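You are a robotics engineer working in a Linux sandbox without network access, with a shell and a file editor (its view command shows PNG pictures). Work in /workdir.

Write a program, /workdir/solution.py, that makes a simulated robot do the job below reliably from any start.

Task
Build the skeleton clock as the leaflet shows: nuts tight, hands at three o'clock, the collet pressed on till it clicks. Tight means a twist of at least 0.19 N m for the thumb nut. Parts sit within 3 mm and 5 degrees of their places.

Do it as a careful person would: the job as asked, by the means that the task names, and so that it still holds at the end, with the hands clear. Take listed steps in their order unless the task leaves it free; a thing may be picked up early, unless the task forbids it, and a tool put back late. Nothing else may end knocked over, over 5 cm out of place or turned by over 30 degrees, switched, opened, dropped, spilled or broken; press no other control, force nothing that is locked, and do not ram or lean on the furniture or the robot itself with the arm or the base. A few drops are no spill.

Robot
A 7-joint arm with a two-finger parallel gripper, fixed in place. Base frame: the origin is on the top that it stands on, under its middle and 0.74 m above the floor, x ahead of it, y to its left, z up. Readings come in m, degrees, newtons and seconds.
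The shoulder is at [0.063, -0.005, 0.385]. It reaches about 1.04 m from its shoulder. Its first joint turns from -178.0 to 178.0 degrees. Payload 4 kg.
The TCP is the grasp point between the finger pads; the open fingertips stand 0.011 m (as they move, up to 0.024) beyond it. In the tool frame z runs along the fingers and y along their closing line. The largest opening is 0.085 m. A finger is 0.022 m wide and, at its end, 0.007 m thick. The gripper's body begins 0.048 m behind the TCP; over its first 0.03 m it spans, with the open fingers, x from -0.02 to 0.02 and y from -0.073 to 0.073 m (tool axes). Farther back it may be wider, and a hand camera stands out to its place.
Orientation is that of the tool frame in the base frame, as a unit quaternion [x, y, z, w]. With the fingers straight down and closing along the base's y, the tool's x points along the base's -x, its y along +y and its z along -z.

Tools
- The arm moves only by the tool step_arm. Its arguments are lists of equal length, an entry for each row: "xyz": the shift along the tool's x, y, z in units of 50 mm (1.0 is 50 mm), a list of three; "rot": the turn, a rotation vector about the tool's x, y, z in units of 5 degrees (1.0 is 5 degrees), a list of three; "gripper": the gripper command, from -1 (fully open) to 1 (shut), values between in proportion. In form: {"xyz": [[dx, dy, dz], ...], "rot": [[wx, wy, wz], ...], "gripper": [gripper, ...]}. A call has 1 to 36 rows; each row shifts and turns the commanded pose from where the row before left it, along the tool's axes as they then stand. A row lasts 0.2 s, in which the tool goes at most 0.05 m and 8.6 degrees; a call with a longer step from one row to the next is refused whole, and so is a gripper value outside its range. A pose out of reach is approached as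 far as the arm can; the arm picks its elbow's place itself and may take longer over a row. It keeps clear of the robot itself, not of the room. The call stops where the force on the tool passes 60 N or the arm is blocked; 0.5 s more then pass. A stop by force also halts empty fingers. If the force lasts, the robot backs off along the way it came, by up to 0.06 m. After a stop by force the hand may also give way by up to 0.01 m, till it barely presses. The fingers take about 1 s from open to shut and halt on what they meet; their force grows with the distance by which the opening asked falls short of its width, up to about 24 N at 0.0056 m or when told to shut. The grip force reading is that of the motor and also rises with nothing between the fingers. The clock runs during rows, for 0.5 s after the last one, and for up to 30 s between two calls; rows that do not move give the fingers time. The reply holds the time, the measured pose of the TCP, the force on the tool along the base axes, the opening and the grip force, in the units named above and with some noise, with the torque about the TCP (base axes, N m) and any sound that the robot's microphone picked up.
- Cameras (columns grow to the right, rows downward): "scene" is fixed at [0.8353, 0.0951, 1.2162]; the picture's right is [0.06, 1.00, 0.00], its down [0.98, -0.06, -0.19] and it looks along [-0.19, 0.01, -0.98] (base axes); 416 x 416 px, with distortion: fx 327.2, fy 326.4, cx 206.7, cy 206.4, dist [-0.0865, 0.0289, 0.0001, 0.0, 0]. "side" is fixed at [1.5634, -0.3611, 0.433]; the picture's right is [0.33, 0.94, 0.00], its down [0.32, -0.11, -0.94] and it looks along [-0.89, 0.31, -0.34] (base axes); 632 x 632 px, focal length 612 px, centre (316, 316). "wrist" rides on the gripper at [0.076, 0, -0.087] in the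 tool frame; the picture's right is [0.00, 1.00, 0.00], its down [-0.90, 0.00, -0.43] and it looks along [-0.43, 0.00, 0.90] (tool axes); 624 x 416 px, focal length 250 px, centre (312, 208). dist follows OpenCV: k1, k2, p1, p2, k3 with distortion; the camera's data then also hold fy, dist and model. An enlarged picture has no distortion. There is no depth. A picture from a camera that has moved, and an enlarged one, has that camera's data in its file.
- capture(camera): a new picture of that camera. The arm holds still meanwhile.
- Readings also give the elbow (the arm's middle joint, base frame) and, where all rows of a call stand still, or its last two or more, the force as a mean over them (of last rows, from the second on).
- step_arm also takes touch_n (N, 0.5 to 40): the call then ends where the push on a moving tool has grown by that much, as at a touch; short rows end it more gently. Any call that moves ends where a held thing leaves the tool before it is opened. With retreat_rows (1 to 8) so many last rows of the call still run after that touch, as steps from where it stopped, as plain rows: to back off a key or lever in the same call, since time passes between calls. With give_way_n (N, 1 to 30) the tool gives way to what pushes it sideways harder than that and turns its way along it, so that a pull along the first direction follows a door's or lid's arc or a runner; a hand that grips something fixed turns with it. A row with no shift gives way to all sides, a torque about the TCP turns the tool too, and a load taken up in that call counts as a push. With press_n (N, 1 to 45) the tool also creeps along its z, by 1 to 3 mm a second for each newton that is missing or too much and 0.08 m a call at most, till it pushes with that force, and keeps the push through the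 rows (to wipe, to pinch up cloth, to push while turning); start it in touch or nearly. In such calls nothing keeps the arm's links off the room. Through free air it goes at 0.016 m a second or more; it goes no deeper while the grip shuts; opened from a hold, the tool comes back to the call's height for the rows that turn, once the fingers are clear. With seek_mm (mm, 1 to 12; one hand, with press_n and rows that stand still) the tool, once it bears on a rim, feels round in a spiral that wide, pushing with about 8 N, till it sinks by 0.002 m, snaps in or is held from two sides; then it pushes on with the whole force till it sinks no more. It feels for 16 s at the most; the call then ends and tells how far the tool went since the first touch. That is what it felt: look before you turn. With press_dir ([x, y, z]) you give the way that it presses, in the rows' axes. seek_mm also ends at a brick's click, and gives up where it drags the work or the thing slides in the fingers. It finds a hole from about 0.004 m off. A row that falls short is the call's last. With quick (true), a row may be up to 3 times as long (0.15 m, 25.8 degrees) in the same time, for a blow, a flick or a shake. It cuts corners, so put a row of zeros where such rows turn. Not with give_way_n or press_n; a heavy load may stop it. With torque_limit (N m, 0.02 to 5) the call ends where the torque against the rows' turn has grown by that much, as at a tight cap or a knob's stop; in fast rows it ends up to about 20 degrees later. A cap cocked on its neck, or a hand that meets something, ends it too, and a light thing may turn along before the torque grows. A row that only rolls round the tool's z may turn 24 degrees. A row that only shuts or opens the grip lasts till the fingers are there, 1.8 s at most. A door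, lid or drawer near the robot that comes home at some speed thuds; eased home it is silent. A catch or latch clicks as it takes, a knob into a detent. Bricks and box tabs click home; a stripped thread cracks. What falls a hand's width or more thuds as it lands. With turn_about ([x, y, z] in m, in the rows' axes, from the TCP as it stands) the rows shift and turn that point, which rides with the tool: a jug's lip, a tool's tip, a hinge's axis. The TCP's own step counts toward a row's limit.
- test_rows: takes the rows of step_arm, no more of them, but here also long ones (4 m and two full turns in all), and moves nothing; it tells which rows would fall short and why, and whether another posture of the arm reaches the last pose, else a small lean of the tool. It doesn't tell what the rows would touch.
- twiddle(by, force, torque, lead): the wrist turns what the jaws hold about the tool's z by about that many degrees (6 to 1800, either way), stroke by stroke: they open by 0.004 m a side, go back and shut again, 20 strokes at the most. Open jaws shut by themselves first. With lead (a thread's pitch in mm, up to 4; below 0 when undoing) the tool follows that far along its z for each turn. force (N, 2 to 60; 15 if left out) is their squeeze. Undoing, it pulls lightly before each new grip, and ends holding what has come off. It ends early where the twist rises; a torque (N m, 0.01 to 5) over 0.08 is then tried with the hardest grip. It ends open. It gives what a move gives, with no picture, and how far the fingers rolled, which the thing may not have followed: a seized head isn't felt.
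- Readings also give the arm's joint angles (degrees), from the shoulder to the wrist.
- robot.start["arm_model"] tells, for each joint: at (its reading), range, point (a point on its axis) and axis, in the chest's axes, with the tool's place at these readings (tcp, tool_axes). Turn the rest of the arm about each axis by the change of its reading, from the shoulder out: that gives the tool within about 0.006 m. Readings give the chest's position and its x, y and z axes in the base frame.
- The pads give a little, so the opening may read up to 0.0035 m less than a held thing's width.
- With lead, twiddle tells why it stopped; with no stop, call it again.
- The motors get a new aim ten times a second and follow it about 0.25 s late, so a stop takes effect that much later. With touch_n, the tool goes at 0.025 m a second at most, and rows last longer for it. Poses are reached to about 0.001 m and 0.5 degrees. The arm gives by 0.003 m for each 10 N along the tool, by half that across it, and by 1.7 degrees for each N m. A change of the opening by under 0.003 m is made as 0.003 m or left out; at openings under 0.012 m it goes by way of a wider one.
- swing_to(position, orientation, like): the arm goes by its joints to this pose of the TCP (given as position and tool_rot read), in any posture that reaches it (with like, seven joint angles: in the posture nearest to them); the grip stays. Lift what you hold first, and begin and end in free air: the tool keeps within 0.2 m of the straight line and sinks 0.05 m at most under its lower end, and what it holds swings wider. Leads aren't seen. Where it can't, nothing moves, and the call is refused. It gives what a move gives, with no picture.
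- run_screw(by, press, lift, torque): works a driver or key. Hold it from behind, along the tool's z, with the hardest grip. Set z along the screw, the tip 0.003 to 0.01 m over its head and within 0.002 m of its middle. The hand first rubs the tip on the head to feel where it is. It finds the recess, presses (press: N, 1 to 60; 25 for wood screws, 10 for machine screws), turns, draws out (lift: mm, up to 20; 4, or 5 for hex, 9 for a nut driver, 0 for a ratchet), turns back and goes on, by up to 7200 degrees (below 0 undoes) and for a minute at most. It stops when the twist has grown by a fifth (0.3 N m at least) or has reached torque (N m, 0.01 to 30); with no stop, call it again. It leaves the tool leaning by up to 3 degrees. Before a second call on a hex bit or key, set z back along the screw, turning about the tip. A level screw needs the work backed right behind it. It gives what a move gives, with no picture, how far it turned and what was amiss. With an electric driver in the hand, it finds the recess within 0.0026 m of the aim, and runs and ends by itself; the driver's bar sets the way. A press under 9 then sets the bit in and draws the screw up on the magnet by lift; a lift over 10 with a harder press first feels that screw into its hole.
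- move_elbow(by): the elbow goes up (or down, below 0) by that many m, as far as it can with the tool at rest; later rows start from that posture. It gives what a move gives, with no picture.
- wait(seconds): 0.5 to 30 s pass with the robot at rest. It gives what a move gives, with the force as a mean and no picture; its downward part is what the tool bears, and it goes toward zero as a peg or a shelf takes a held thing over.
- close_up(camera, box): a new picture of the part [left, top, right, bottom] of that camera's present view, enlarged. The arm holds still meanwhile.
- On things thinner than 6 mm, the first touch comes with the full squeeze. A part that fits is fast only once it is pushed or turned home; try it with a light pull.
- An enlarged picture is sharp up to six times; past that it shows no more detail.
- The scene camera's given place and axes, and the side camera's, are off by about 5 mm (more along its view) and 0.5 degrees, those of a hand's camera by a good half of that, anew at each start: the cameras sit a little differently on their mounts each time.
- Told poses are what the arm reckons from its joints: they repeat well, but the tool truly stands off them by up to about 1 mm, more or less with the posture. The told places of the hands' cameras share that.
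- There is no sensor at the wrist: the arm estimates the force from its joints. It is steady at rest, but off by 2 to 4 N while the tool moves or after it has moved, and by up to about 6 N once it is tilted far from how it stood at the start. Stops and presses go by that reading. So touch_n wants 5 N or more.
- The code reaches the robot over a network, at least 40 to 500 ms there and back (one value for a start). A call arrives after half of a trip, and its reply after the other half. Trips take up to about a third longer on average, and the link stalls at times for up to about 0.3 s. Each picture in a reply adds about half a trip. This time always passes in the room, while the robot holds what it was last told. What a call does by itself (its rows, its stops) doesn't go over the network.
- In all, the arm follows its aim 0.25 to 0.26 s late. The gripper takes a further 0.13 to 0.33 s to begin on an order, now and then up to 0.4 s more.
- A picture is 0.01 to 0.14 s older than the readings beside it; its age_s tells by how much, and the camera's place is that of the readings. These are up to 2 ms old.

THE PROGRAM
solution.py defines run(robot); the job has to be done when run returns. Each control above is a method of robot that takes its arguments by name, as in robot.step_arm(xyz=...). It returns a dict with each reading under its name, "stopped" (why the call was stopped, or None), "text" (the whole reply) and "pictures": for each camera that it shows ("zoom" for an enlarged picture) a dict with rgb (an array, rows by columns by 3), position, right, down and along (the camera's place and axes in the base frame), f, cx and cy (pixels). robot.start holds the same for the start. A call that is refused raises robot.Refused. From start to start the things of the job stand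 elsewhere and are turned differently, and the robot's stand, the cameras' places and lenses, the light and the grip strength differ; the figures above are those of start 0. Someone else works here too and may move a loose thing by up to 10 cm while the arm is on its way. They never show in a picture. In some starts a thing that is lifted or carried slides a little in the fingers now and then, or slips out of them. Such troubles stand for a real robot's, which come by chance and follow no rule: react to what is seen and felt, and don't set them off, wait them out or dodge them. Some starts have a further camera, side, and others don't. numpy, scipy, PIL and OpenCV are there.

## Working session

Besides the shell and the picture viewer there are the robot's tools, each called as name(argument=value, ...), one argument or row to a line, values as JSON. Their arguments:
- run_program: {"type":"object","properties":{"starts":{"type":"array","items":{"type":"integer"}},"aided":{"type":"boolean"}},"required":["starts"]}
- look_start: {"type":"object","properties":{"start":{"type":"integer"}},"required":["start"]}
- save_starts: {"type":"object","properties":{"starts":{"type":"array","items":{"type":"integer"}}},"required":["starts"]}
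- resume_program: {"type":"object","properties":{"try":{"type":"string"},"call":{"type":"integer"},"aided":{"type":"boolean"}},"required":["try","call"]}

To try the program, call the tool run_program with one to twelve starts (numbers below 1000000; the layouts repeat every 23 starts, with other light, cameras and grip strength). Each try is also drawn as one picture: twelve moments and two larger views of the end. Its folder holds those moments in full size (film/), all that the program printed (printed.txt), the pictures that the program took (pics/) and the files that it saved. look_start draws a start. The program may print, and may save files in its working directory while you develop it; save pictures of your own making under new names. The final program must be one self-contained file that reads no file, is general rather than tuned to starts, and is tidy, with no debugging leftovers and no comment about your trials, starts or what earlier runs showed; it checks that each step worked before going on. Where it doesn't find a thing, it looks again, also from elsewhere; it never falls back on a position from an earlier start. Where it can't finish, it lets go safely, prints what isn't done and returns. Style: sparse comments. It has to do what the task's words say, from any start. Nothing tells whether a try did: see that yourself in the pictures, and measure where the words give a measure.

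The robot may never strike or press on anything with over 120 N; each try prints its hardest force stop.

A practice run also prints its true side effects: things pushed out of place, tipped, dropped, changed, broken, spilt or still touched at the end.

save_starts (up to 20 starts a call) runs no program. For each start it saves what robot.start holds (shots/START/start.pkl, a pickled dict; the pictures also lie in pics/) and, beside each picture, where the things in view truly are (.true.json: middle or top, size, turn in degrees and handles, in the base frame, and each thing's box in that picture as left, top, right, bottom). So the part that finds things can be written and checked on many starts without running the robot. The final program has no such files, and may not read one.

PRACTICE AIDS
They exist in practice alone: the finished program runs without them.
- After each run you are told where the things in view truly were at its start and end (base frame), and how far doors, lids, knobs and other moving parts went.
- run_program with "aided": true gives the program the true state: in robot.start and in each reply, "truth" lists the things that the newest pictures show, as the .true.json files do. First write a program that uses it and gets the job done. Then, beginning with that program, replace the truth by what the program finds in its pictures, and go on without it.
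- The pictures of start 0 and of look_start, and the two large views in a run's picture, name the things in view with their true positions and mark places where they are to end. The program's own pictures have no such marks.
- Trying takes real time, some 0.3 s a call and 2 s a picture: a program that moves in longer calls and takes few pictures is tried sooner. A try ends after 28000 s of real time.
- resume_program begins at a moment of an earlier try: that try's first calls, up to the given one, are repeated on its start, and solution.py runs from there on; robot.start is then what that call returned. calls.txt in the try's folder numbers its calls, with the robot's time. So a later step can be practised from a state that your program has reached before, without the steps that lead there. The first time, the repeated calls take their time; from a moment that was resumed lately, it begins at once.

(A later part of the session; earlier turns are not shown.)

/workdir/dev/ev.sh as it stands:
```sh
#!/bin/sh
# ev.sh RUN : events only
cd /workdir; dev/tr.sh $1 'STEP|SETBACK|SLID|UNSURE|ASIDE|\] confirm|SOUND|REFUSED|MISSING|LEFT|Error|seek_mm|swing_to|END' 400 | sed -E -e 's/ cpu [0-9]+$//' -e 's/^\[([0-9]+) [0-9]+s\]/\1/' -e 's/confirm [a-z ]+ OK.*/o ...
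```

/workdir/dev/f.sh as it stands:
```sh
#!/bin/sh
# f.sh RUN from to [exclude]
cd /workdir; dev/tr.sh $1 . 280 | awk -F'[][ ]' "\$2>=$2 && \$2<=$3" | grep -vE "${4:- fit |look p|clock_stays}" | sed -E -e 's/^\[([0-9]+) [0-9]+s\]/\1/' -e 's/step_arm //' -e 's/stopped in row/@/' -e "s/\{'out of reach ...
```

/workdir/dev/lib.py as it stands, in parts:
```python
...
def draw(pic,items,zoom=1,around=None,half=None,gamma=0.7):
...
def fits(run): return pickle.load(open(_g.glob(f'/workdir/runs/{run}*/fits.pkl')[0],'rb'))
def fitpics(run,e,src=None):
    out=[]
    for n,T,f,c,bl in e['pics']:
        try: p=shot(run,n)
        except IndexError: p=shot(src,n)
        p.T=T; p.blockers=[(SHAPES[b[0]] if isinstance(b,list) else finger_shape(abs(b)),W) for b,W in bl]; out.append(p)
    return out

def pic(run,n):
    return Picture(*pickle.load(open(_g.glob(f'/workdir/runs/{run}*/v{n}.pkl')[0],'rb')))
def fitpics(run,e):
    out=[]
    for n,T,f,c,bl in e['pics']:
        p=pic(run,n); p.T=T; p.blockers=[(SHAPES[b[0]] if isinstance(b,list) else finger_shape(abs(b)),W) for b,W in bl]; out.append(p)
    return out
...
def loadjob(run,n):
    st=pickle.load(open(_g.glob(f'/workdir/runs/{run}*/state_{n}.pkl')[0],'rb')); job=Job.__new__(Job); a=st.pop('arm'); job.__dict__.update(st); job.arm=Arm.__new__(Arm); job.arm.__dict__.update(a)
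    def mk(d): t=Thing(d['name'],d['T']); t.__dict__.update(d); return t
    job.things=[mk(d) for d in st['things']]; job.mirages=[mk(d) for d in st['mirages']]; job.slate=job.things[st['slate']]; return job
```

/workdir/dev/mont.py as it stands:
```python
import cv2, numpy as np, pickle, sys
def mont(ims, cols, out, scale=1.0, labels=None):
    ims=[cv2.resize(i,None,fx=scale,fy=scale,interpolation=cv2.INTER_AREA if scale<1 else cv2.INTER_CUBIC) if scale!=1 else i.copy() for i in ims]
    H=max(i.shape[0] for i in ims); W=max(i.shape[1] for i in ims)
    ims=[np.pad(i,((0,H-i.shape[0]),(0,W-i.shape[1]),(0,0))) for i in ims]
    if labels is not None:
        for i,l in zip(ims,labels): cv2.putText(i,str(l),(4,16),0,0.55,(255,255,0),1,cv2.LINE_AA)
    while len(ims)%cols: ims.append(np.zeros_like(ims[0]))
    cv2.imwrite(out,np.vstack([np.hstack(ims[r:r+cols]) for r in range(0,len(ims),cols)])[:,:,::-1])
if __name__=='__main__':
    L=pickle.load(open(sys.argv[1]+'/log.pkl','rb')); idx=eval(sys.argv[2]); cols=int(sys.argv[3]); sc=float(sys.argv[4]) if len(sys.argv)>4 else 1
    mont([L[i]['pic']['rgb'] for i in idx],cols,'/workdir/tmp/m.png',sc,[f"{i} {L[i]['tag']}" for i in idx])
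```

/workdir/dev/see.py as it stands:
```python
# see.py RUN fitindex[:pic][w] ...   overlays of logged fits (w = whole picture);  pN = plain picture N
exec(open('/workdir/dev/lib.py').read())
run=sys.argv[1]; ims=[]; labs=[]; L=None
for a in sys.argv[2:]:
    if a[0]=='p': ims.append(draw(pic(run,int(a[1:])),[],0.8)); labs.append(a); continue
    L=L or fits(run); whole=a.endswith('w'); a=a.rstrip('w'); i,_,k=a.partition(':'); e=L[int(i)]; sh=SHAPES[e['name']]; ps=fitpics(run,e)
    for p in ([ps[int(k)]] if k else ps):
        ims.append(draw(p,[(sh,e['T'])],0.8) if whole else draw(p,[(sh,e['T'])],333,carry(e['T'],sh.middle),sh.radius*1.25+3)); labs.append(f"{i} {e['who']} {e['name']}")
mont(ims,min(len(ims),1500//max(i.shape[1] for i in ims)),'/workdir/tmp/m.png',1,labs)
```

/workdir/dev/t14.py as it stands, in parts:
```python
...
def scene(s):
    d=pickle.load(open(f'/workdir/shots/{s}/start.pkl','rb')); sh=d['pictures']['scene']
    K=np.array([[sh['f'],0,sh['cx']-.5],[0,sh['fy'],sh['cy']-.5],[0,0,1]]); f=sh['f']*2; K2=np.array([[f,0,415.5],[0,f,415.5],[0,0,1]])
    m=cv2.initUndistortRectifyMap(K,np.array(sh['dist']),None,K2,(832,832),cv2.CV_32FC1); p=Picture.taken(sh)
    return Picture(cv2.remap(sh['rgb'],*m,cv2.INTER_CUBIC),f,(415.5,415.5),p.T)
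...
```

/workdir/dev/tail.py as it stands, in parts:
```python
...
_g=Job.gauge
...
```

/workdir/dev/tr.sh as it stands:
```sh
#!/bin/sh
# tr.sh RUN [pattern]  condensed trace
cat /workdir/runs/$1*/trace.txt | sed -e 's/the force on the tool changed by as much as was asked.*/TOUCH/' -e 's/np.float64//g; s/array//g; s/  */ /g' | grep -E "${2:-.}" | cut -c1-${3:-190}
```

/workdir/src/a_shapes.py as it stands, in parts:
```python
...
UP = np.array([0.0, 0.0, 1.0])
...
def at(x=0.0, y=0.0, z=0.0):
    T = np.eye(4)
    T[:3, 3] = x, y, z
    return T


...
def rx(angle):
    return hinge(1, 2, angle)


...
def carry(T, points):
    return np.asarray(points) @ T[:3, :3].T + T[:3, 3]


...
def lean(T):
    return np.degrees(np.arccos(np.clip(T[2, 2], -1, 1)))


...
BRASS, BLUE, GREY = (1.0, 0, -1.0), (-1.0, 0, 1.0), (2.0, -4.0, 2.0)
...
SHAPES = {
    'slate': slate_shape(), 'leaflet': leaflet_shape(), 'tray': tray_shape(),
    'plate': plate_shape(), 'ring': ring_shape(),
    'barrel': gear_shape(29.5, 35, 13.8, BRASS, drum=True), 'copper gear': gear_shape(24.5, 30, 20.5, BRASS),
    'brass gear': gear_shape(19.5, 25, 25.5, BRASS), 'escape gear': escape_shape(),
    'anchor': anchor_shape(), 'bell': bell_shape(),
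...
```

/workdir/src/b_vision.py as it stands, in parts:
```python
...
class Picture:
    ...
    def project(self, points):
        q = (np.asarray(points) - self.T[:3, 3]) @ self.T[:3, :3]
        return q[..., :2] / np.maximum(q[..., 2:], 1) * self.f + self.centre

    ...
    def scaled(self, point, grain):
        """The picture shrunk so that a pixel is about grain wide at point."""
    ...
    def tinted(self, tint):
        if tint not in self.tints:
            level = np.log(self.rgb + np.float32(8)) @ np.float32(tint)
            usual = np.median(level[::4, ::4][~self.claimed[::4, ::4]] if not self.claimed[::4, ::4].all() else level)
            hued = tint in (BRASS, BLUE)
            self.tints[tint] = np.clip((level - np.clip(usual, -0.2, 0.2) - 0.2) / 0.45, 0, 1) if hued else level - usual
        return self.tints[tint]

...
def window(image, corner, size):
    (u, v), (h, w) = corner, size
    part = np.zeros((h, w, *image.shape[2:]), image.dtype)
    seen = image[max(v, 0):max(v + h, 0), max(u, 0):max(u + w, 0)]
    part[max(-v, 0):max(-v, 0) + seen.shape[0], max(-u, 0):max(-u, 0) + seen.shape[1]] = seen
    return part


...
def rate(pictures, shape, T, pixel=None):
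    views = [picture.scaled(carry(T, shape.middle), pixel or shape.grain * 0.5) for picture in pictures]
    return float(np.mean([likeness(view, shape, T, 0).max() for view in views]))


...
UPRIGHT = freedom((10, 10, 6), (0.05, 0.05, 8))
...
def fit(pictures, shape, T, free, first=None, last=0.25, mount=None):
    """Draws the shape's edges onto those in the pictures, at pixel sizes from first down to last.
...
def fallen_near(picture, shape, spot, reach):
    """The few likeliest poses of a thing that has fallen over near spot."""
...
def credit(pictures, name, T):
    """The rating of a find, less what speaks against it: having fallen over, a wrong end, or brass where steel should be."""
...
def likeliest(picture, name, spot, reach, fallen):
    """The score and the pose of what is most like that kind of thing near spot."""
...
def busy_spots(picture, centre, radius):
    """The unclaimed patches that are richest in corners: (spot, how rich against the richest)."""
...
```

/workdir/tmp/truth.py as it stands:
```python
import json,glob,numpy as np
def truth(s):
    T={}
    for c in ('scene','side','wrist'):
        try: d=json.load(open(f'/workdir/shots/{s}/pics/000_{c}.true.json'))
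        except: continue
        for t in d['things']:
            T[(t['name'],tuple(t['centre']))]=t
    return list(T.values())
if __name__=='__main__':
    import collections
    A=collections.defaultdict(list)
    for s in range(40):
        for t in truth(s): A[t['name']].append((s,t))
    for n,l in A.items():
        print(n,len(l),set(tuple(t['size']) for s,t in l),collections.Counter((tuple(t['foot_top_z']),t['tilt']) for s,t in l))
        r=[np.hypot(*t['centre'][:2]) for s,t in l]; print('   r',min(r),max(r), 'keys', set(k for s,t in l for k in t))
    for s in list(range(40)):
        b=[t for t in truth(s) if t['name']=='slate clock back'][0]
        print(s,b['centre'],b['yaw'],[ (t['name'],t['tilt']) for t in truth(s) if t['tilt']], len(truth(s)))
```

View /workdir/tmp/m2.png

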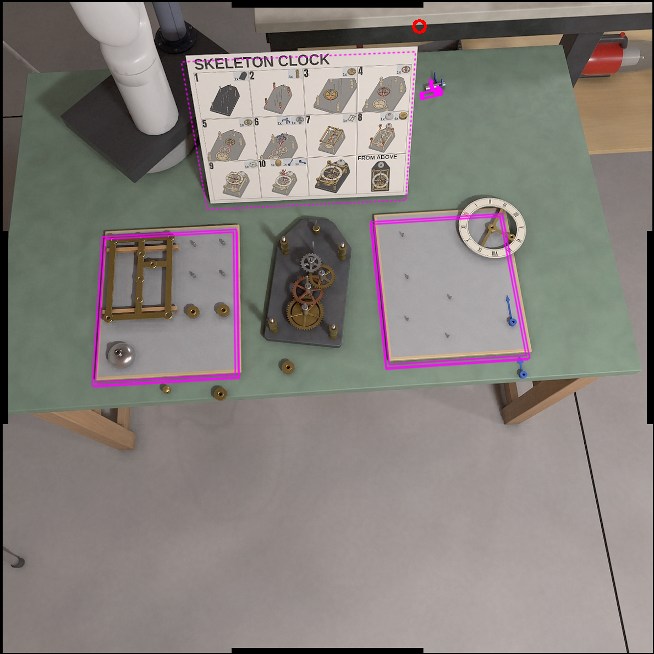

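View /workdir/tmp/m.png

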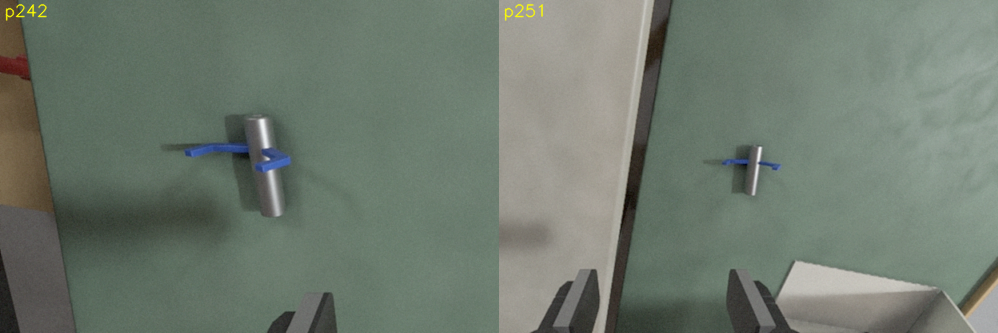

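```bash
cd /workdir; cat > tmp/q2.py <<'E'
exec(open('/workdir/dev/lib.py').read())
ims=[];labs=[]
for s in range(23):
    f=_g.glob(f'shots/{s}/pics/*scene.png')
    ims.append(cv2.resize(cv2.imread(f[0])[...,::-1],(250,250),interpolation=cv2.INTER_AREA)); labs.append(str(s))
mont(ims,6,'/workdir/tmp/m.png',1,labs)
sh=SHAPES['anchor']
for n in (251,261,316,351):
    p=pic('028_start37',n); c=np.array([402,505,0.]) if n==251 else np.array([402,505,0.])+(0,0,0)
    if n>251:
        job=loadjob('028_start37',240); p.T=job.drift@p.T
    v=p.scaled(c,1.2); uv=np.round(v.project(c+8*UP)).astype(int); t=window(v.tinted(BLUE),uv-30,(60,60))
    r=likeliest(p,'anchor',c,24,True)
    print(n,(t>0.8).sum(),(t>0.5).sum(),(t>0.2).sum(),r[0], max(credit([p],'anchor',T) for T in fallen_near(p,sh,c,24)), [(s[:2].round(),round(float(w),2)) for s,w in busy_spots(p,c,60)])
E
python3 tmp/q2.py
```

```text
251 140 155 184 0.908774516582489 0.908774516582489 [(array([413., 524.]), 1.0), (array([393., 536.]), 0.59), (array([428., 505.]), 0.41), (array([395., 500.]), 0.34)]
261 114 139 166 0.7747192597389221 0.7747192597389221 [(array([420., 521.]), 1.0), (array([404., 492.]), 0.48), (array([394., 536.]), 0.31), (array([359., 497.]), 0.17)]
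316 116 137 167 0.7664354658126831 0.7664354658126831 [(array([420., 521.]), 1.0), (array([404., 492.]), 0.47), (array([394., 536.]), 0.3), (array([359., 497.]), 0.17)]
351 114 138 164 0.7683969950675964 0.7683969950675964 [(array([420., 521.]), 1.0), (array([404., 492.]), 0.47), (array([394., 536.]), 0.31), (array([359., 497.]), 0.17)]
```

View /workdir/tmp/m.png

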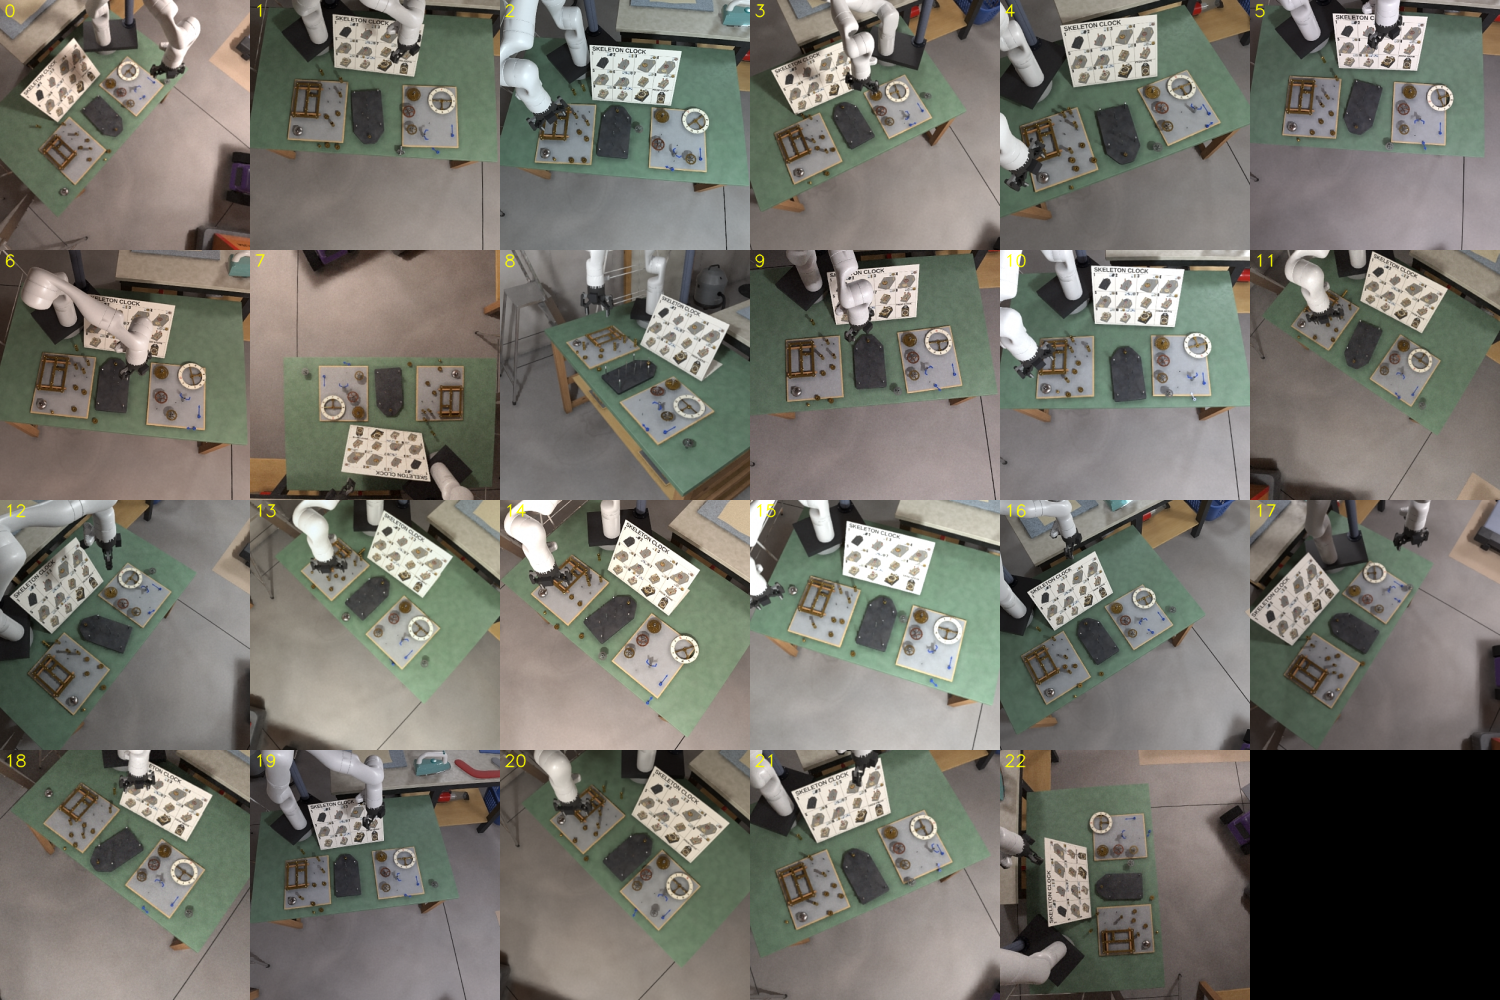

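```bash
cd /workdir; cat dev/t14.py; dev/ev.sh 028_start56 60; dev/tr.sh 028_start56 'STEP nut|slipped|\] grasp|gauged nut' 150 | head -60
```

```text
exec(open('/workdir/dev/t8.py').read().split("if __name__")[0])
discover=_d
def scene(s):
    d=pickle.load(open(f'/workdir/shots/{s}/start.pkl','rb')); sh=d['pictures']['scene']
    K=np.array([[sh['f'],0,sh['cx']-.5],[0,sh['fy'],sh['cy']-.5],[0,0,1]]); f=sh['f']*2; K2=np.array([[f,0,415.5],[0,f,415.5],[0,0,1]])
    m=cv2.initUndistortRectifyMap(K,np.array(sh['dist']),None,K2,(832,832),cv2.CV_32FC1); p=Picture.taken(sh)
    return Picture(cv2.remap(sh['rgb'],*m,cv2.INTER_CUBIC),f,(415.5,415.5),p.T)
def first(run): return pic(run,min(int(f.split('/v')[-1][:-4]) for f in _g.glob(f'/workdir/runs/{run}*/v*.pkl')))
REAL={s:partial(first,f'025_start{s}') for s in (23,24,25,29,33,36,38,41)}
REAL.update({17:lambda:stitched([shot('011',n) for n in range(5,14)])})
REAL.update({s:partial(lambda s:stitched(oldlog(f'009_start{s}')[1][1:10]),s) for s in (1,13,14)})
0 pillar;11 MISSING ['hour hand'];11 MISSING ['hour hand'];33 MISSING ['hour hand'];33 MISSING ['hour hand'] ok;pil pil pil bar cop bra esc anc pla bel 258 nut;270 SOUND thud;270 !nut slipped out;nut 297 nut;310 SOUND thud;310 !nut slipped out;310 nut;320 !nut slipped out;320 nut;322 !nut is not where it was ok;349 nut;354 ASIDE;363 !nut slipped out;nut nut 406 nut;422 ASIDE;428 !nut slipped out;428 nut;430 !that is the pillar;432 MISSING ['nut'];442 MISSING ['nut', 'hour hand'];442 MISSING ['hour hand'];446 !no way to take the nut;446 nut;450 ASIDE;455 !fingers met something beside the nut;455 nut;459 ASIDE;468 gauged nut [0.6 0.8 2.1] [-1.6 -7.3 1.9] 0.87 SLID ;475 nut;480 ASIDE;486 !fingers met something beside the nut;486 nut;490 ASIDE;492 !views of the nut disagree;492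 nut;496 ASIDE;498 !views of the nut disagree;498 nut;502 ASIDE;504 !views of the nut disagree;504 nut;508 ASIDE;510 !views of the nut disagree;511 END cpu 347 mem 380;
[35 97s] grasp 0.5s cost 0.6 [-29.7 297.3 55.7 -15. 0. -0. ] -> [-15.1 416.8 62.2 -8.9 0. -0. ] hold at [ 0. -0. -14.] 
[37 101s] grasp 0.5s cost 0.6 [-29.7 297.3 54.9 -15. 0. -0. ] -> [-15.1 416.8 62.2 -8.9 0. -0. ] hold at [ 0. 0. -14.] 
[55 132s] grasp 0.5s cost 0.9 [-46.3 290.6 55.7 0. 0. -0. ] -> [ -2.3 476.2 62.2 6.7 0. -0. ] hold at [ 0. -0. -14.] 
[57 136s] grasp 0.5s cost 0.6 [-46.2 290.7 55.4 0. 0. -0. ] -> [ -2.3 476.2 62.2 6.7 0. -0. ] hold at [ -0. 0. -14.] 
[76 169s] grasp 0.4s cost 0.6 [-47.3 448.3 55.7 15. 0. -0. ] -> [-22.1 576.1 62.3 -4.5 0. -0. ] hold at [ 0. 0. -14.] 
[78 173s] grasp 0.4s cost 0.6 [-47.3 448.2 54.9 15. 0. -0. ] -> [-22.1 576.1 62.3 -4.6 0. -0. ] hold at [ -0. 0. -14.] 
[98 208s] grasp 0.4s cost 2.5 [-46.5 232.5 55.7 14.9 -5. -0. ] -> [-11.8 621.4 62.2 0.9 -5. -0. ] hold at [ -0. -0. -14.] 
[100 213s] grasp 0.3s cost 2.0 [-46.5 232.7 55.5 14.9 -5. -0. ] -> [-11.8 621.4 62.2 0.9 -5. -0. ] hold at [ 0. 0. -14.] 
[116 242s] grasp 0.3s cost 1.2 [ 14.9 518. 63.7 -15. 0. -0. ] -> [-15.3 562.8 70.3 -8.4 0. -0. ] hold at [ -0. 0. -10.] 
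[118 247s] grasp 0.3s cost 1.1 [ 14.9 518. 63.3 -15. 0. -0. ] -> [-15.3 562.8 70.3 -8.1 0. -0. ] hold at [ -0. -0. -10.] 
[137 280s] grasp 0.4s cost 1.2 [ 6.6 570.4 63.7 -15. 0. -0. ] -> [-13.4 522.9 70.3 -3.6 0. -0. ] hold at [ 0. -0. -10.] 
[139 284s] grasp 0.4s cost 1.1 [ 6.6 570.4 63.9 -15. 0. -0. ] -> [-13.4 522.9 70.3 -3.5 0. -0. ] hold at [ -0. -0. -10.] 
[156 315s] grasp 0.7s cost 1.9 [ -0.6 622.3 63.7 0. 0. -0. ] -> [ -9.5 507. 70.3 -14.5 0. -0. ] hold at [ 0. 0. -10.] 
[158 320s] grasp 0.8s cost 1.8 [ -0.6 622.4 63.7 0. 0. -0. ] -> [ -9.5 507. 70.3 -14.5 0. -0. ] hold at [ -0. -0. -10.] 
[175 349s] grasp 1.5s cost 5.0 [ -3.6 695. 69.2 -15. 0. -0. ] -> [-10.5 474.2 75.8 -3.7 0. -0. ] hold at [ 0. 0. -4.5] 
[177 354s] grasp 1.5s cost 4.8 [ -3.5 695. 68.5 -15. 0. -0. ] -> [-10.5 474.2 75.8 -3.9 0. -0. ] hold at [ 0. -0. -4.5] 
[193 383s] grasp 3.3s cost 16.3 [ 7.5 733.8 69.2 -44.7 5. -0. ] -> [ -8.4 445.1 76.7 142.8 5. 0. ] hold at [ 0. -0. -4.5] 
[195 390s] grasp 3.4s cost 15.9 [ 7.5 733.8 69. -44.7 5. -0. ] -> [ -8.4 445.1 76.7 142.7 5. 0. ] hold at [ 0. 0. -4.5] 
[214 436s] grasp 0.2s cost 2.6 [-60. 364.1 43.2 16.9 0. -0. ] -> [-14.4 542.8 85.8 -24.9 0. -0. ] hold at [ 0. 0. -4.5] 
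[219 449s] grasp 0.2s cost 1.6 [-60.1 363.8 42.5 17. 0. -0. ] -> [-14.4 542.8 85.8 -24.9 -0. -0. ] hold at [ 0. 0. -4.5] 
[236 487s] grasp 0.3s cost 0.7 [-59.1 500.4 55.2 15. 0. -0. ] -> [ -4.6 401.7 81.7 -3.8 0. -0. ] hold at [-0. 0. -3.] 
[238 491s] grasp 0.3s cost 0.5 [-59.2 500.4 54. 15. 0. -0. ] -> [ -4.6 401.7 81.7 -3.8 0. -0. ] hold at [ 0. -0. -3.] 
[258 522s] STEP nut cpu 166
[260 526s] grasp 2.6s cost 7.6 [-40.3 357.3 35.8 15. 0. -0. ] -> [-15.1 416.8 94.3 -4.5 0. -0. ] hold at [-0. -0. -4.5] 
[262 532s] grasp 2.9s cost 8.3 [-40.4 357.4 35.2 15. 0. -0. ] -> [-15.1 416.8 94.3 -4.6 0. -0. ] hold at [ 0. -0. -4.5] 
[270 546s] SETBACK the nut slipped out
[270 546s] STEP nut cpu 172
[272 550s] grasp 3.1s cost 7.6 [-43.1 400.9 35.8 15. 0. -0. ] -> [-15.1 416.8 94.3 -7.2 0. -0. ] hold at [ 0. -0. -4.5] 
[274 556s] grasp 3.0s cost 8.1 [-43.1 401. 35.3 15. 0. -0. ] -> [-15.1 416.8 94.3 -7.3 0. -0. ] hold at [ 0. 0. -4.5] 
[281 570s] gauged nut [-0.3 0.1 0.9] [ 0.1 1.2 -0. ] 0.87 
[283 572s] gauged nut [-0.1 -0. -0.1] [ 0.2 -1.3 -0. ] 0.71 
[297 815s] STEP nut cpu 182
[299 819s] grasp 2.1s cost 7.2 [-39.6 494.9 35.8 -15. 0. -0. ] -> [ -2.3 476.2 94.3 -1.6 0. -0. ] hold at [-0. -0. -4.5] 
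[301 824s] grasp 2.4s cost 7.8 [-39.6 494.8 35.3 -15. 0. -0. ] -> [ -2.3 476.2 94.3 -1.6 0. -0. ] hold at [ 0. 0. -4.5] 
[310 840s] SETBACK the nut slipped out
[310 840s] STEP nut cpu 187
[312 843s] grasp 1.5s cost 7.2 [-46.4 515.8 35.8 -0. 0. -0. ] -> [ -2.3 476.2 94.3 6.6 0. -0. ] hold at [ 0. -0. -4.5] 
[314 848s] grasp 2.3s cost 7.5 [-46.3 516. 35.4 -0. 0. -0. ] -> [ -2.3 476.2 94.3 6.6 0. -0. ] hold at [-0. -0. -4.5] 
[320 858s] SETBACK the nut slipped out
[320 858s] STEP nut cpu 191
[328 878s] grasp 2.1s cost 7.2 [-34.4 496.2 35.8 -0. 0. -0. ] -> [ -2.3 476.2 94.3 3.6 0. -0. ] hold at [-0. 0. -4.5] 
[330 884s] grasp 2.0s cost 7.3 [-34.4 496.3 35.6 -0. 0. -0. ] -> [ -2.3 476.2 94.3 3.6 0. -0. ] hold at [-0. -0. -4.5] 
[336 896s] gauged nut [-0.3 0.1 0.5] [-0.1 1.7 0. ] 0.91 
[338 899s] gauged nut [-0.1 -0. -0.1] [ 0.3 -1.2 -0. ] 0.72 
[349 1114s] STEP nut cpu 209
[352 1121s] grasp 2.8s cost 7.7 [-33.8 360.8 35.8 -15. 0. -0. ] -> [-22.1 576.1 94.4 -6.1 0. -0. ] hold at [ 0. 0. -4.5] 
[354 1128s] grasp 3.7s cost 41.0 [-33.7 357.4 34.8 -30.2 15. -0. ] -> [-68.6 557.4 28.4 -0. 15. -0. ] hold at [-3. 0. -3.] ASIDE
[363 1147s] SETBACK the nut slipped out
[363 1147s] STEP nut cpu 216
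[365 1150s] grasp 1.7s cost 7.3 [-46.2 515.8 35.8 -0. 0. -0. ] -> [-22.1 576.1 94.4 -3.4 0. -0. ] hold at [ 0. 0. -4.5] 
[367 1154s] grasp 2.2s cost 6.8 [-46.2 516. 36.1 -0. 0. -0. ] -> [-22.1 576.1 94.4 -3.4 0. -0. ] hold at [-0. 0. -4.5] 
[373 1166s] gauged nut [-0.3 0.2 0.3] [ 0. 1.8 -0. ] 0.70 
[375 1169s] gauged nut [-0.2 -0.1 0.1] [-0.1 -0.6 0. ] 0.65 
[385 1385s] STEP nut cpu 223
[387 1390s] grasp 1.0s cost 4.4 [-68.7 553.6 26.8 -15. 0. -0. ] -> [-11.8 620.4 94.4 -6.2 0. -0. ] hold at [ 0. -0. -4.5] 
[389 1394s] grasp 1.1s cost 4.0 [-68.7 552. 23.6 -15. 0. -0. ] -> [-11.8 620.4 94.4 -6.2 0. -0. ] hold at [-0. 0. -4.5] 
[397 1410s] gauged nut [-0.2 0.1 -0.1] [ 0. 1.2 -0. ] 0.61 
[399 1413s] gauged nut [-0. 0. 0.1] [ 0.3 -0.8 -0. ] 0.65 
[406 1484s] STEP nut cpu 228
[422 1544s] grasp 3.5s cost 34.3 [-11.7 624.1 92.7 14.9 -10. -0. ] -> [ 46.5 623.7 28. 0. -10. -0. ] hold at [-0. 0. -3.] ASIDE
```

```bash
cd /workdir; X=' fit [^ct]|look p|clock_stays'; dev/f.sh 028_start56 263 270 "$X" 150; dev/f.sh 028_start56 303 310 "$X" 150;  dev/f.sh 028_start56 316 320 "$X" 150; dev/f.sh 028_start56 387 428 "$X" 230
```

```text
263 3 [ 331.2 -230.7 50. ] F [-0.6 0.5 0.6] w 32.3 [-40 47 0 124 -1 9 16] 
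264 3 [ 331.9 -231.7 50.1] F [0. 0.9 0.6] w 32.3 [-40 47 0 124 -1 9 16] 
265 3 [ 332. -231.3 50.9] F [-0.1 -0.1 -0.1] w 32.3 [-40 47 0 124 -1 9 16] 
266 5 T [ 331.7 -230.9 35.1] F [1.2 0.2 0.7] w 32.3 [-41 50 0 124 -1 6 17] 
267 3 [ 331.7 -230.9 35.2] F [1.2 0.3 1. ] w 32.3 [-41 50 0 124 -1 6 17] 
268 1 [ 332.3 -231.6 35.1] F [1.1 0.2 0.5] w 24.8 [-40 50 0 124 -1 7 16] 
269 3 [ 331.9 -230.8 57.4] F [ 0.6 -0.1 -0.8] w 24.8 [-40 46 0 124 -1 10 16] 
270 13 [ 377.2 -202.1 156.3] F [ 0.6 -1.2 0.2] w 0.0 [-32 32 1 119 -1 29 10] @ 5: the held thing left the tool; the commanded pose is now the measured
270 SOUND thud
270 SETBACK the nut slipped out
270 STEP nut cpu 172
303 3 [ 440.1 -315.4 49.7] F [ 0.6 -0.4 -0.7] w 31.6 [-43 54 -6 96 9 30 -23] 
304 3 [ 440.4 -315.5 50.7] F [ 1.3 0.3 -1.1] w 31.6 [-43 54 -6 96 9 30 -23] 
305 3 [ 440.3 -315.5 50.6] F [ 1. 0.4 -0.9] w 31.6 [-43 54 -6 96 9 30 -23] 
306 5 T [ 440.6 -316. 35.6] F [-0.5 0.7 0.8] w 31.6 [-44 56 -6 96 9 28 -22] 
307 3 [ 440.5 -314.9 35.5] F [ 0.8 -0.3 -0.2] w 31.6 [-43 56 -5 96 9 28 -23] 
308 1 [ 440.5 -315. 35.5] F [ 0.7 -0.2 0. ] w 24.8 [-43 56 -5 96 10 28 -23] 
309 3 [ 440.6 -315.1 56.8] F [ 1. -0.3 -0.3] w 24.8 [-43 53 -6 97 9 30 -22] 
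310 16 [ 491.9 -226.7 156.9] F [ 0.9 -0.3 -0.7] w 0.0 [-35 42 -12 97 12 42 -21] @ 6: the held thing left the tool; the commanded pose is now the measu
310 SOUND thud
310 SETBACK the nut slipped out
310 STEP nut cpu 187
316 4 T [ 416.3 -372.5 35. ] F [ 0.3 -0.6 -0.2] w 32.1 [-51 58 -8 92 13 32 -10] 
317 3 [ 415.4 -373.1 35.1] F [ 0. -0.3 -0.5] w 32.1 [-52 58 -8 92 13 32 -10] 
318 1 [ 415.5 -373. 35.2] F [ 0. -0.5 0.9] w 24.8 [-52 58 -8 91 13 32 -10] 
319 3 [ 415.9 -373.1 57.9] F [ 0.9 -0.4 -0.4] w 23.7 [-52 55 -9 91 12 35 -10] 
320 18 [ 416. -373.2 66. ] F [ 0. -0.3 -0.2] w 0.0 [-52 54 -9 91 12 36 -10] @ 1: the held thing left the tool; the commanded pose is now the measured 
320 SETBACK the nut slipped out
320 STEP nut cpu 191
387 identified 0s nut [ 261.3 -515.7 -0. ] lean 0 1.10 1
387 grasp 1.0s cost 4.4 [-68.7 553.6 26.8 -15. 0. -0. ] -> [-11.8 620.4 94.4 -6.2 0. -0. ] hold at [ 0. -0. -4.5] 
388 10 [ 261.6 -515.1 61.6] F [-1.4 -0.2 1.3] w 44.8 [-63 57 11 84 -14 40 -4] 
389 fit triangulate nut #575 [ 260.3 -514.7 -3.2] yaw -0.0 lean 1.8 moved [-0.3 0.4 -1.6] 1.8 score 1.08 1.07
389 fit triangulate nut #576 [ 260.1 -514.4 -3.2] yaw -0.0 lean 0.0 moved [-0.2 0.3 -0. ] 0.0 score 1.08 1.07
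389 grasp 1.1s cost 4.0 [-68.7 552. 23.6 -15. 0. -0. ] -> [-11.8 620.4 94.4 -6.2 0. -0. ] hold at [-0. 0. -4.5] 
390 4 [ 260.2 -514.6 38.7] F [-0.7 -0.8 0.9] w 31.6 [-63 60 10 84 -15 38 -4] 
391 3 [ 260.2 -514.7 38.8] F [-0.7 -0.9 1. ] w 31.6 [-63 60 10 84 -15 38 -4] 
392 3 [ 259.4 -513.9 38.7] F [ 0.3 0.1 -0.1] w 31.6 [-63 59 10 84 -15 38 -4] 
393 5 T [ 259.5 -513.7 23.5] F [-0.1 -1.6 0.6] w 31.6 [-63 61 10 84 -15 36 -4] 
394 1 [ 259.6 -513.9 23.9] F [ 0.4 -0.9 1.4] w 24.8 [-63 61 10 83 -15 37 -4] 
395 3 [ 259.5 -513.9 45.4] F [-0.3 -1.2 -0.6] w 24.8 [-63 59 11 84 -15 39 -4] 
396 24 [ 665.7 -125. 156.9] F [-0.1 -1.4 -1.1] w 24.8 [-12 55 -1 65 1 60 -7] 
397 gauged nut [-0.2 0.1 -0.1] [ 0. 1.2 -0. ] 0.61 
398 7 [ 666.7 -126.3 111.7] F [-1. 0.6 0.7] w 24.8 [-12 60 -1 63 1 58 -7] 
399 gauged nut [-0. 0. 0.1] [ 0.3 -0.8 -0. ] 0.65 
400 3 [ 666.7 -126.4 108.4] F [1. 0.4 1.7] w 24.8 [-12 60 -1 65 1 56 -7] 
401 3 [ 667.4 -126.3 108.9] F [-0.9 0.9 1.1] w 24.8 [-12 60 -1 65 1 56 -7] 
402 5 T [ 666.8 -125.9 98.7] F [0. 0.1 0.8] w 24.8 [-12 61 0 65 1 55 -7] 
403 twiddle 0 {'by': 1800, 'force': 15, 'torque': 0.25, 'lead': 1.0} [ 668.6 -127.5 101.5] F [ 1.1 2.4 -0.3] w 12.7 [-11 60 1 65 -1 54 -7] the grip shut on nothing {'fingers rolled': 720.0, 'strokes': 5}
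403 release at [ 57.7 -82.1 74.8]
404 1 [ 668.3 -128. 101.5] F [-0.6 -0.1 -0.5] w 32.1 [-11 60 1 65 -1 54 -7] 
405 5 [ 668.1 -127.7 135.2] F [-0.1 -0.5 -0.4] w 32.1 [-11 57 2 65 -1 58 -7] 
406 fit confirm nut #585 [ 669. -128.3 74.4] yaw 65.3 lean 0.8 moved [ 0.2 0.1 -0. ] 0.0 score 0.44
406 fit confirm nut #586 [ 667.7 -127.5 67.6] yaw 65.2 lean 0.0 moved [ 0.4 -0.6 0. ] 0.1 score 0.63
406 fit confirm nut #587 [ 667.2 -126.9 71.1] yaw 65.2 lean 0.0 moved [-0.1 0. -0. ] 0.0 score 0.40
406 fit confirm nut #588 [ 667.5 -127.3 74.6] yaw 65.2 lean 0.1 moved [ 0.2 -0.5 -0. ] 0.1 score 0.29
406 confirm nut OK [-0.2 -0.7 0. ] yaw 14.5 lean 0.1
406 STEP nut cpu 228
407 12 [ 490.3 -191.7 204.6] F [0.9 0. 0.9] w 32.1 [-25 35 -1 98 1 47 11] 
409 16 [537.3 -67.3 204.7] F [ 0.4 -0.6 0.4] w 32.1 [ 3 37 17 96 -13 49 -57] 
411 15 [472.9 -85.9 191.3] F [-0.7 -0.2 0.1] w 32.1 [-14 26 -2 123 4 16 -3] 
413 15 [ 523.4 -129.7 204.7] F [-0.3 -0.4 -0.4] w 32.1 [-31 39 -23 96 19 50 53] 
415 16 [531.1 4.3 204.3] F [0.9 0.1 0.3] w 32.1 [ -4 36 -6 98 5 47 -17] 
417 8 [ 544.6 -101.7 207.8] F [-0.5 0.9 1. ] w 32.1 [-15 45 -6 78 4 69 -3] 
418 seating [2.8 0.8 6.1] [-1.2 0.3 -0.6] drift [-5.5 1.4]
419 9 [ 635.3 -207.1 177.7] F [ 0.3 -0.1 0.4] w 60.1 [-22 53 -5 66 4 62 5] 
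421 10 [646.2 -26. 180.5] F [ 0. -0.4 0.4] w 60.1 [ -5 50 -4 72 4 58 -11] 
422 fit triangulate pillar #630 [ 680.1 -150.4 72.9] yaw 0.0 lean 0.8 moved [-0.6 -0.7 1. ] 0.8 score 0.26 0.04
422 fit triangulate pillar #631 [ 679.9 -150.7 73.3] yaw 0.0 lean 0.0 moved [-0.2 -0.2 0.3] 0.0 score 0.38 0.03
422 fit triangulate nut #632 [ 667.4 -127.2 64.7] yaw -0.0 lean 0.4 moved [-0.5 -0. -1.5] 0.4 score 0.74 0.70
422 fit triangulate nut #633 [ 667.3 -127.2 64.7] yaw -0.0 lean 0.0 moved [-0.1 0. 0. ] 0.0 score 0.74 0.70
422 fit triangulate collet #634 [ 670.7 -139.7 47.3] yaw 0.5 lean 16.2 moved [1.4 2.6 1.4] 16.2 score 0.36 0.25
422 fit triangulate nut #635 [ 644.6 -102.8 73.1] yaw -3.6 lean 104.9 moved [-0.5 -0.3 -0.7] 3.4 score 0.82 0.19
422 fit triangulate nut #636 [ 637.2 -112. 72.6] yaw 3.2 lean 74.1 moved [ 0. -0.1 1.6] 0.8 score 0.80 0.24
422 fit triangulate nut #637 [ 667.7 -126.6 78.7] yaw 108.5 lean 174.3 moved [-1. -0.5 0. ] 11.0 score 0.77 0.66
422 fit triangulate nut #638 [ 667.4 -127.3 64.7] yaw 0.3 lean 0.6 moved [-0.1 0.6 -1.1] 5.0 score 0.75 0.70
422 fit triangulate nut #639 [ 667.3 -127.2 64.7] yaw 0.3 lean 0.0 moved [-0.1 0. 0. ] 0.0 score 0.74 0.70
422 fit triangulate nut #640 [ 666.1 -124.2 68.5] yaw 0.4 lean 22.9 moved [-0.2 -1.1 -0.9] 4.8 score 0.60 0.59
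422 fit triangulate nut #641 [ 667.5 -127.2 79. ] yaw -60.2 lean 179.4 moved [-0.8 -0.5 -0.5] 2.5 score 0.74 0.67
422 identified 3s nut [ 667.3 -127.2 64.7] lean 0 0.72 2
422 grasp 3.5s cost 34.3 [-11.7 624.1 92.7 14.9 -10. -0. ] -> [ 46.5 623.7 28. 0. -10. -0. ] hold at [-0. 0. -3.] ASIDE
423 10 [ 676.8 -126. 126.5] F [ 0.5 -1.5 1. ] w 44.8 [-12 68 -5 44 7 78 11] 
424 fit triangulate nut #642 [ 667.5 -127.2 64.8] yaw -0.0 lean 1.2 moved [-0.5 -0.3 -1. ] 1.1 score 0.74 0.70 0.57
424 fit triangulate nut #643 [ 667.3 -127.2 64.9] yaw -0.0 lean 0.0 moved [-0.2 -0. 0.1] 0.0 score 0.75 0.71 0.56
424 grasp 3.8s cost 33.7 [-11.7 624.1 92.9 14.9 -10. -0. ] -> [ 46.5 623.7 28. 0. -10. -0. ] hold at [-0. 0. -3.] ASIDE
425 3 [ 673.2 -125.8 107.7] F [0.5 0.6 0.2] w 32.1 [-12 69 -5 46 7 76 10] 
426 5 T [ 670.9 -126.7 92.4] F [ 0.9 -0.2 1.2] w 32.1 [-12 69 -5 46 7 74 11] 
427 1 [ 671.1 -126.5 92.7] F [1.1 0.6 1.6] w 24.8 [-12 69 -5 46 7 74 11] 
428 twiddle 0 {'by': 1800, 'force': 15, 'torque': 0.25, 'lead': 1.0} [ 672.1 -126.1 104.1] F [0.5 0.8 1.2] w 0.0 [-11 68 -1 46 3 75 3] the grip shut on nothing {'fingers rolled': 550.0, 'strokes': 4}
428 release at [ 58.3 -81.1 77. ]
428 SETBACK the nut slipped out
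428 STEP nut cpu 273
```

```bash
cd /workdir; dev/tr.sh 028_start56 '^\[(35[2-4]|36[57]) .*fit (tri|upr).*nut' 150; python3 dev/see.py 028_start56 576 639 641; cat > tmp/q2.py <<'E'
exec(open('/workdir/dev/lib.py').read())
run='028_start56'
ims=[draw(pic(run,n),[],300,np.array(c),20) for n,c in ((387,(260,-515,6)),(389,(260,-515,6)),(365,(417,-372,15)),(367,(417,-372,15)),(352,(360,-200,15)),(354,(358,-199,15)))]
mont(ims,6,'/workdir/tmp/m2.png',1,['387','389','365','367','352','354'])
E
python3 tmp/q2.py
```

```text
[352 1121s] fit upright_near nut #551 [ 359.7 -200.9 9. ] yaw -0.0 lean 0.0 moved [ 0.8 -0.5 -0. ] 0.0 score 1.05
[354 1128s] fit triangulate nut #553 [ 358.8 -200.7 6.4] yaw -0.1 lean 3.2 moved [ 0.4 -0.4 -0.9] 3.2 score 1.06 1.07
[354 1128s] fit triangulate nut #554 [ 358.4 -200.8 6.5] yaw -0.1 lean 0.0 moved [-0.4 -0. 0.1] 0.0 score 1.04 1.07
[365 1150s] fit upright_near nut #556 [ 417. -372.4 9. ] yaw 0.0 lean 0.0 moved [-0.4 0.6 -0. ] 0.0 score 0.91
[367 1154s] fit triangulate nut #558 [ 416.9 -373. 9.3] yaw -0.1 lean 2.0 moved [-0.5 -0.1 0.6] 2.0 score 0.92 0.86
[367 1154s] fit triangulate nut #559 [ 416.9 -372.6 9.3] yaw -0.1 lean 0.0 moved [0. 0.4 0. ] 0.0 score 0.91 0.87
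```

View /workdir/tmp/m2.png

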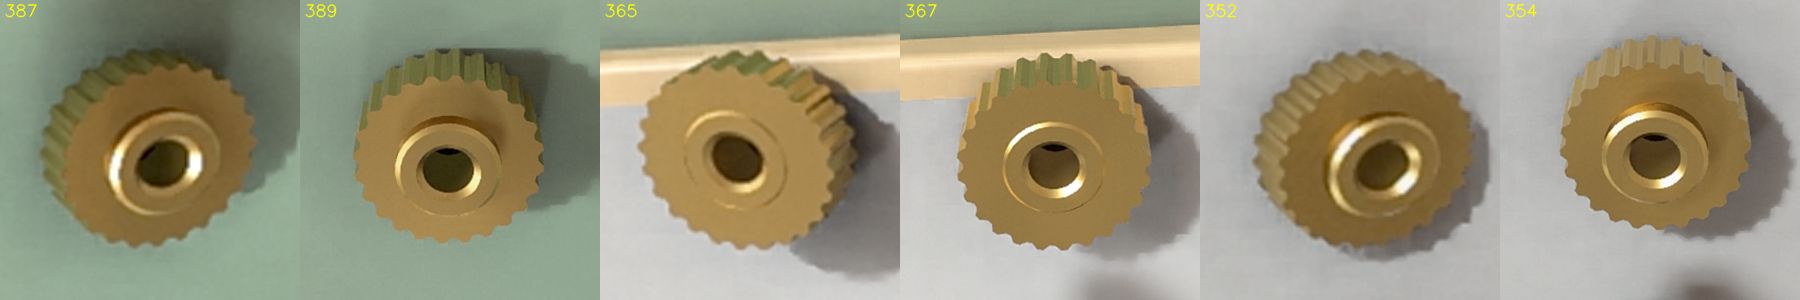

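```bash
cd /workdir; cat > tmp/q2.py <<'E'
exec(open('/workdir/dev/lib.py').read())
sh=SHAPES['nut']
def alt(T): return T@at(z=14.1)@rx(180)
for run in ('028_start56','028_start59','028_start30','028_start70'):
  for i,e in enumerate(fits(run)):
    if e['name']=='nut' and e['who']=='triangulate' and lean(e['T'])<0.5 and len(e['pics'])==2:
        ps=fitpics(run,e); out=[]
        for T in (e['T'],alt(e['T'])):
            T=fit(ps,sh,T,UPRIGHT,0.5); z=carry(T,sh.cloud[:,:3])[:,2].min()
            out.append('z %.1f r %.2f %.2f %.2f'%(z,rate(ps,sh,T),rate(ps,sh,T,0.33),rate(ps,sh,T,0.2)))
        print(run[-2:],i,e['pics'][0][0],*out,sep=' | ')
E
python3 tmp/q2.py
```

```text
56 | 404 | 260 | z 8.4 r 1.02 0.89 0.72 | z 10.5 r 1.01 0.87 0.68
56 | 410 | 272 | z 8.5 r 1.01 0.87 0.71 | z 10.6 r 1.00 0.86 0.66
56 | 427 | 299 | z 8.5 r 1.00 0.85 0.68 | z 10.6 r 1.00 0.84 0.65
56 | 432 | 312 | z 8.6 r 0.89 0.76 0.63 | z 10.7 r 0.87 0.75 0.59
56 | 526 | 326 | z 9.0 r 0.95 0.80 0.80 | z 11.1 r 0.94 0.77 0.77
56 | 532 | 326 | z 9.0 r 0.95 0.79 0.79 | z 11.1 r 0.94 0.76 0.76
56 | 554 | 352 | z 6.4 r 1.06 0.83 0.71 | z 9.1 r 1.06 0.95 0.75
56 | 559 | 365 | z 9.3 r 0.89 0.77 0.66 | z 11.4 r 0.87 0.75 0.60
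56 | 576 | 387 | z -3.2 r 1.07 0.85 0.73 | z -0.5 r 1.09 0.87 0.76
56 | 632 | 420 | z 64.7 r 0.73 0.65 0.65 | z 67.4 r 0.71 0.64 0.64
56 | 633 | 420 | z 64.7 r 0.72 0.64 0.64 | z 67.4 r 0.71 0.64 0.64
56 | 639 | 420 | z 64.7 r 0.72 0.64 0.64 | z 67.4 r 0.71 0.64 0.64
56 | 688 | 444 | z -2.6 r 0.23 0.19 0.19 | z -0.2 r 0.24 0.20 0.20
56 | 689 | 444 | z -2.5 r 0.23 0.19 0.19 | z -0.1 r 0.25 0.20 0.20
56 | 728 | 448 | z 1.6 r 0.27 0.17 0.17 | z 3.8 r 0.27 0.15 0.15
56 | 762 | 457 | z 5.6 r 0.23 0.16 0.16 | z 8.2 r 0.26 0.16 0.16
56 | 806 | 478 | z -7.1 r 0.07 0.06 0.06 | z -3.7 r 0.10 0.07 0.07
56 | 853 | 488 | z 13.8 r 0.20 0.10 0.10 | z 16.4 r 0.20 0.09 0.09
56 | 944 | 500 | z 2.7 r 0.25 0.12 0.12 | z 5.1 r 0.24 0.12 0.12
56 | 990 | 506 | z 2.5 r 0.24 0.11 0.11 | z 5.2 r 0.24 0.11 0.11
59 | 300 | 80 | z -8.8 r 0.35 0.31 0.31 | z -6.0 r 0.33 0.29 0.29
59 | 608 | 340 | z 7.6 r 0.97 0.79 0.68 | z 9.6 r 1.01 0.78 0.67
59 | 625 | 365 | z 8.8 r 0.97 0.78 0.68 | z 10.8 r 1.00 0.85 0.66
59 | 642 | 394 | z 8.6 r 0.98 0.78 0.69 | z 10.6 r 1.00 0.78 0.67
30 | 431 | 267 | z 9.2 r 1.00 0.80 0.70 | z 11.2 r 0.99 0.79 0.68
30 | 448 | 291 | z 0.7 r 0.98 0.80 0.71 | z 2.9 r 0.98 0.75 0.65
70 | 472 | 267 | z 8.3 r 0.97 0.78 0.68 | z 10.2 r 0.97 0.76 0.65
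70 | 490 | 292 | z -0.8 r 0.96 0.78 0.67 | z 1.2 r 0.95 0.74 0.63
70 | 507 | 315 | z 8.5 r 0.97 0.79 0.68 | z 10.5 r 0.98 0.76 0.63
70 | 525 | 348 | z -0.3 r 0.90 0.74 0.66 | z 1.8 r 0.89 0.71 0.60
70 | 583 | 400 | z 67.8 r 0.62 0.58 0.58 | z 69.7 r 0.62 0.58 0.58
70 | 664 | 482 | z 2.2 r 0.47 0.37 0.37 | z 3.7 r 0.41 0.30 0.30
70 | 699 | 505 | z -8.0 r 0.40 0.33 0.33 | z -5.4 r 0.38 0.29 0.29
```

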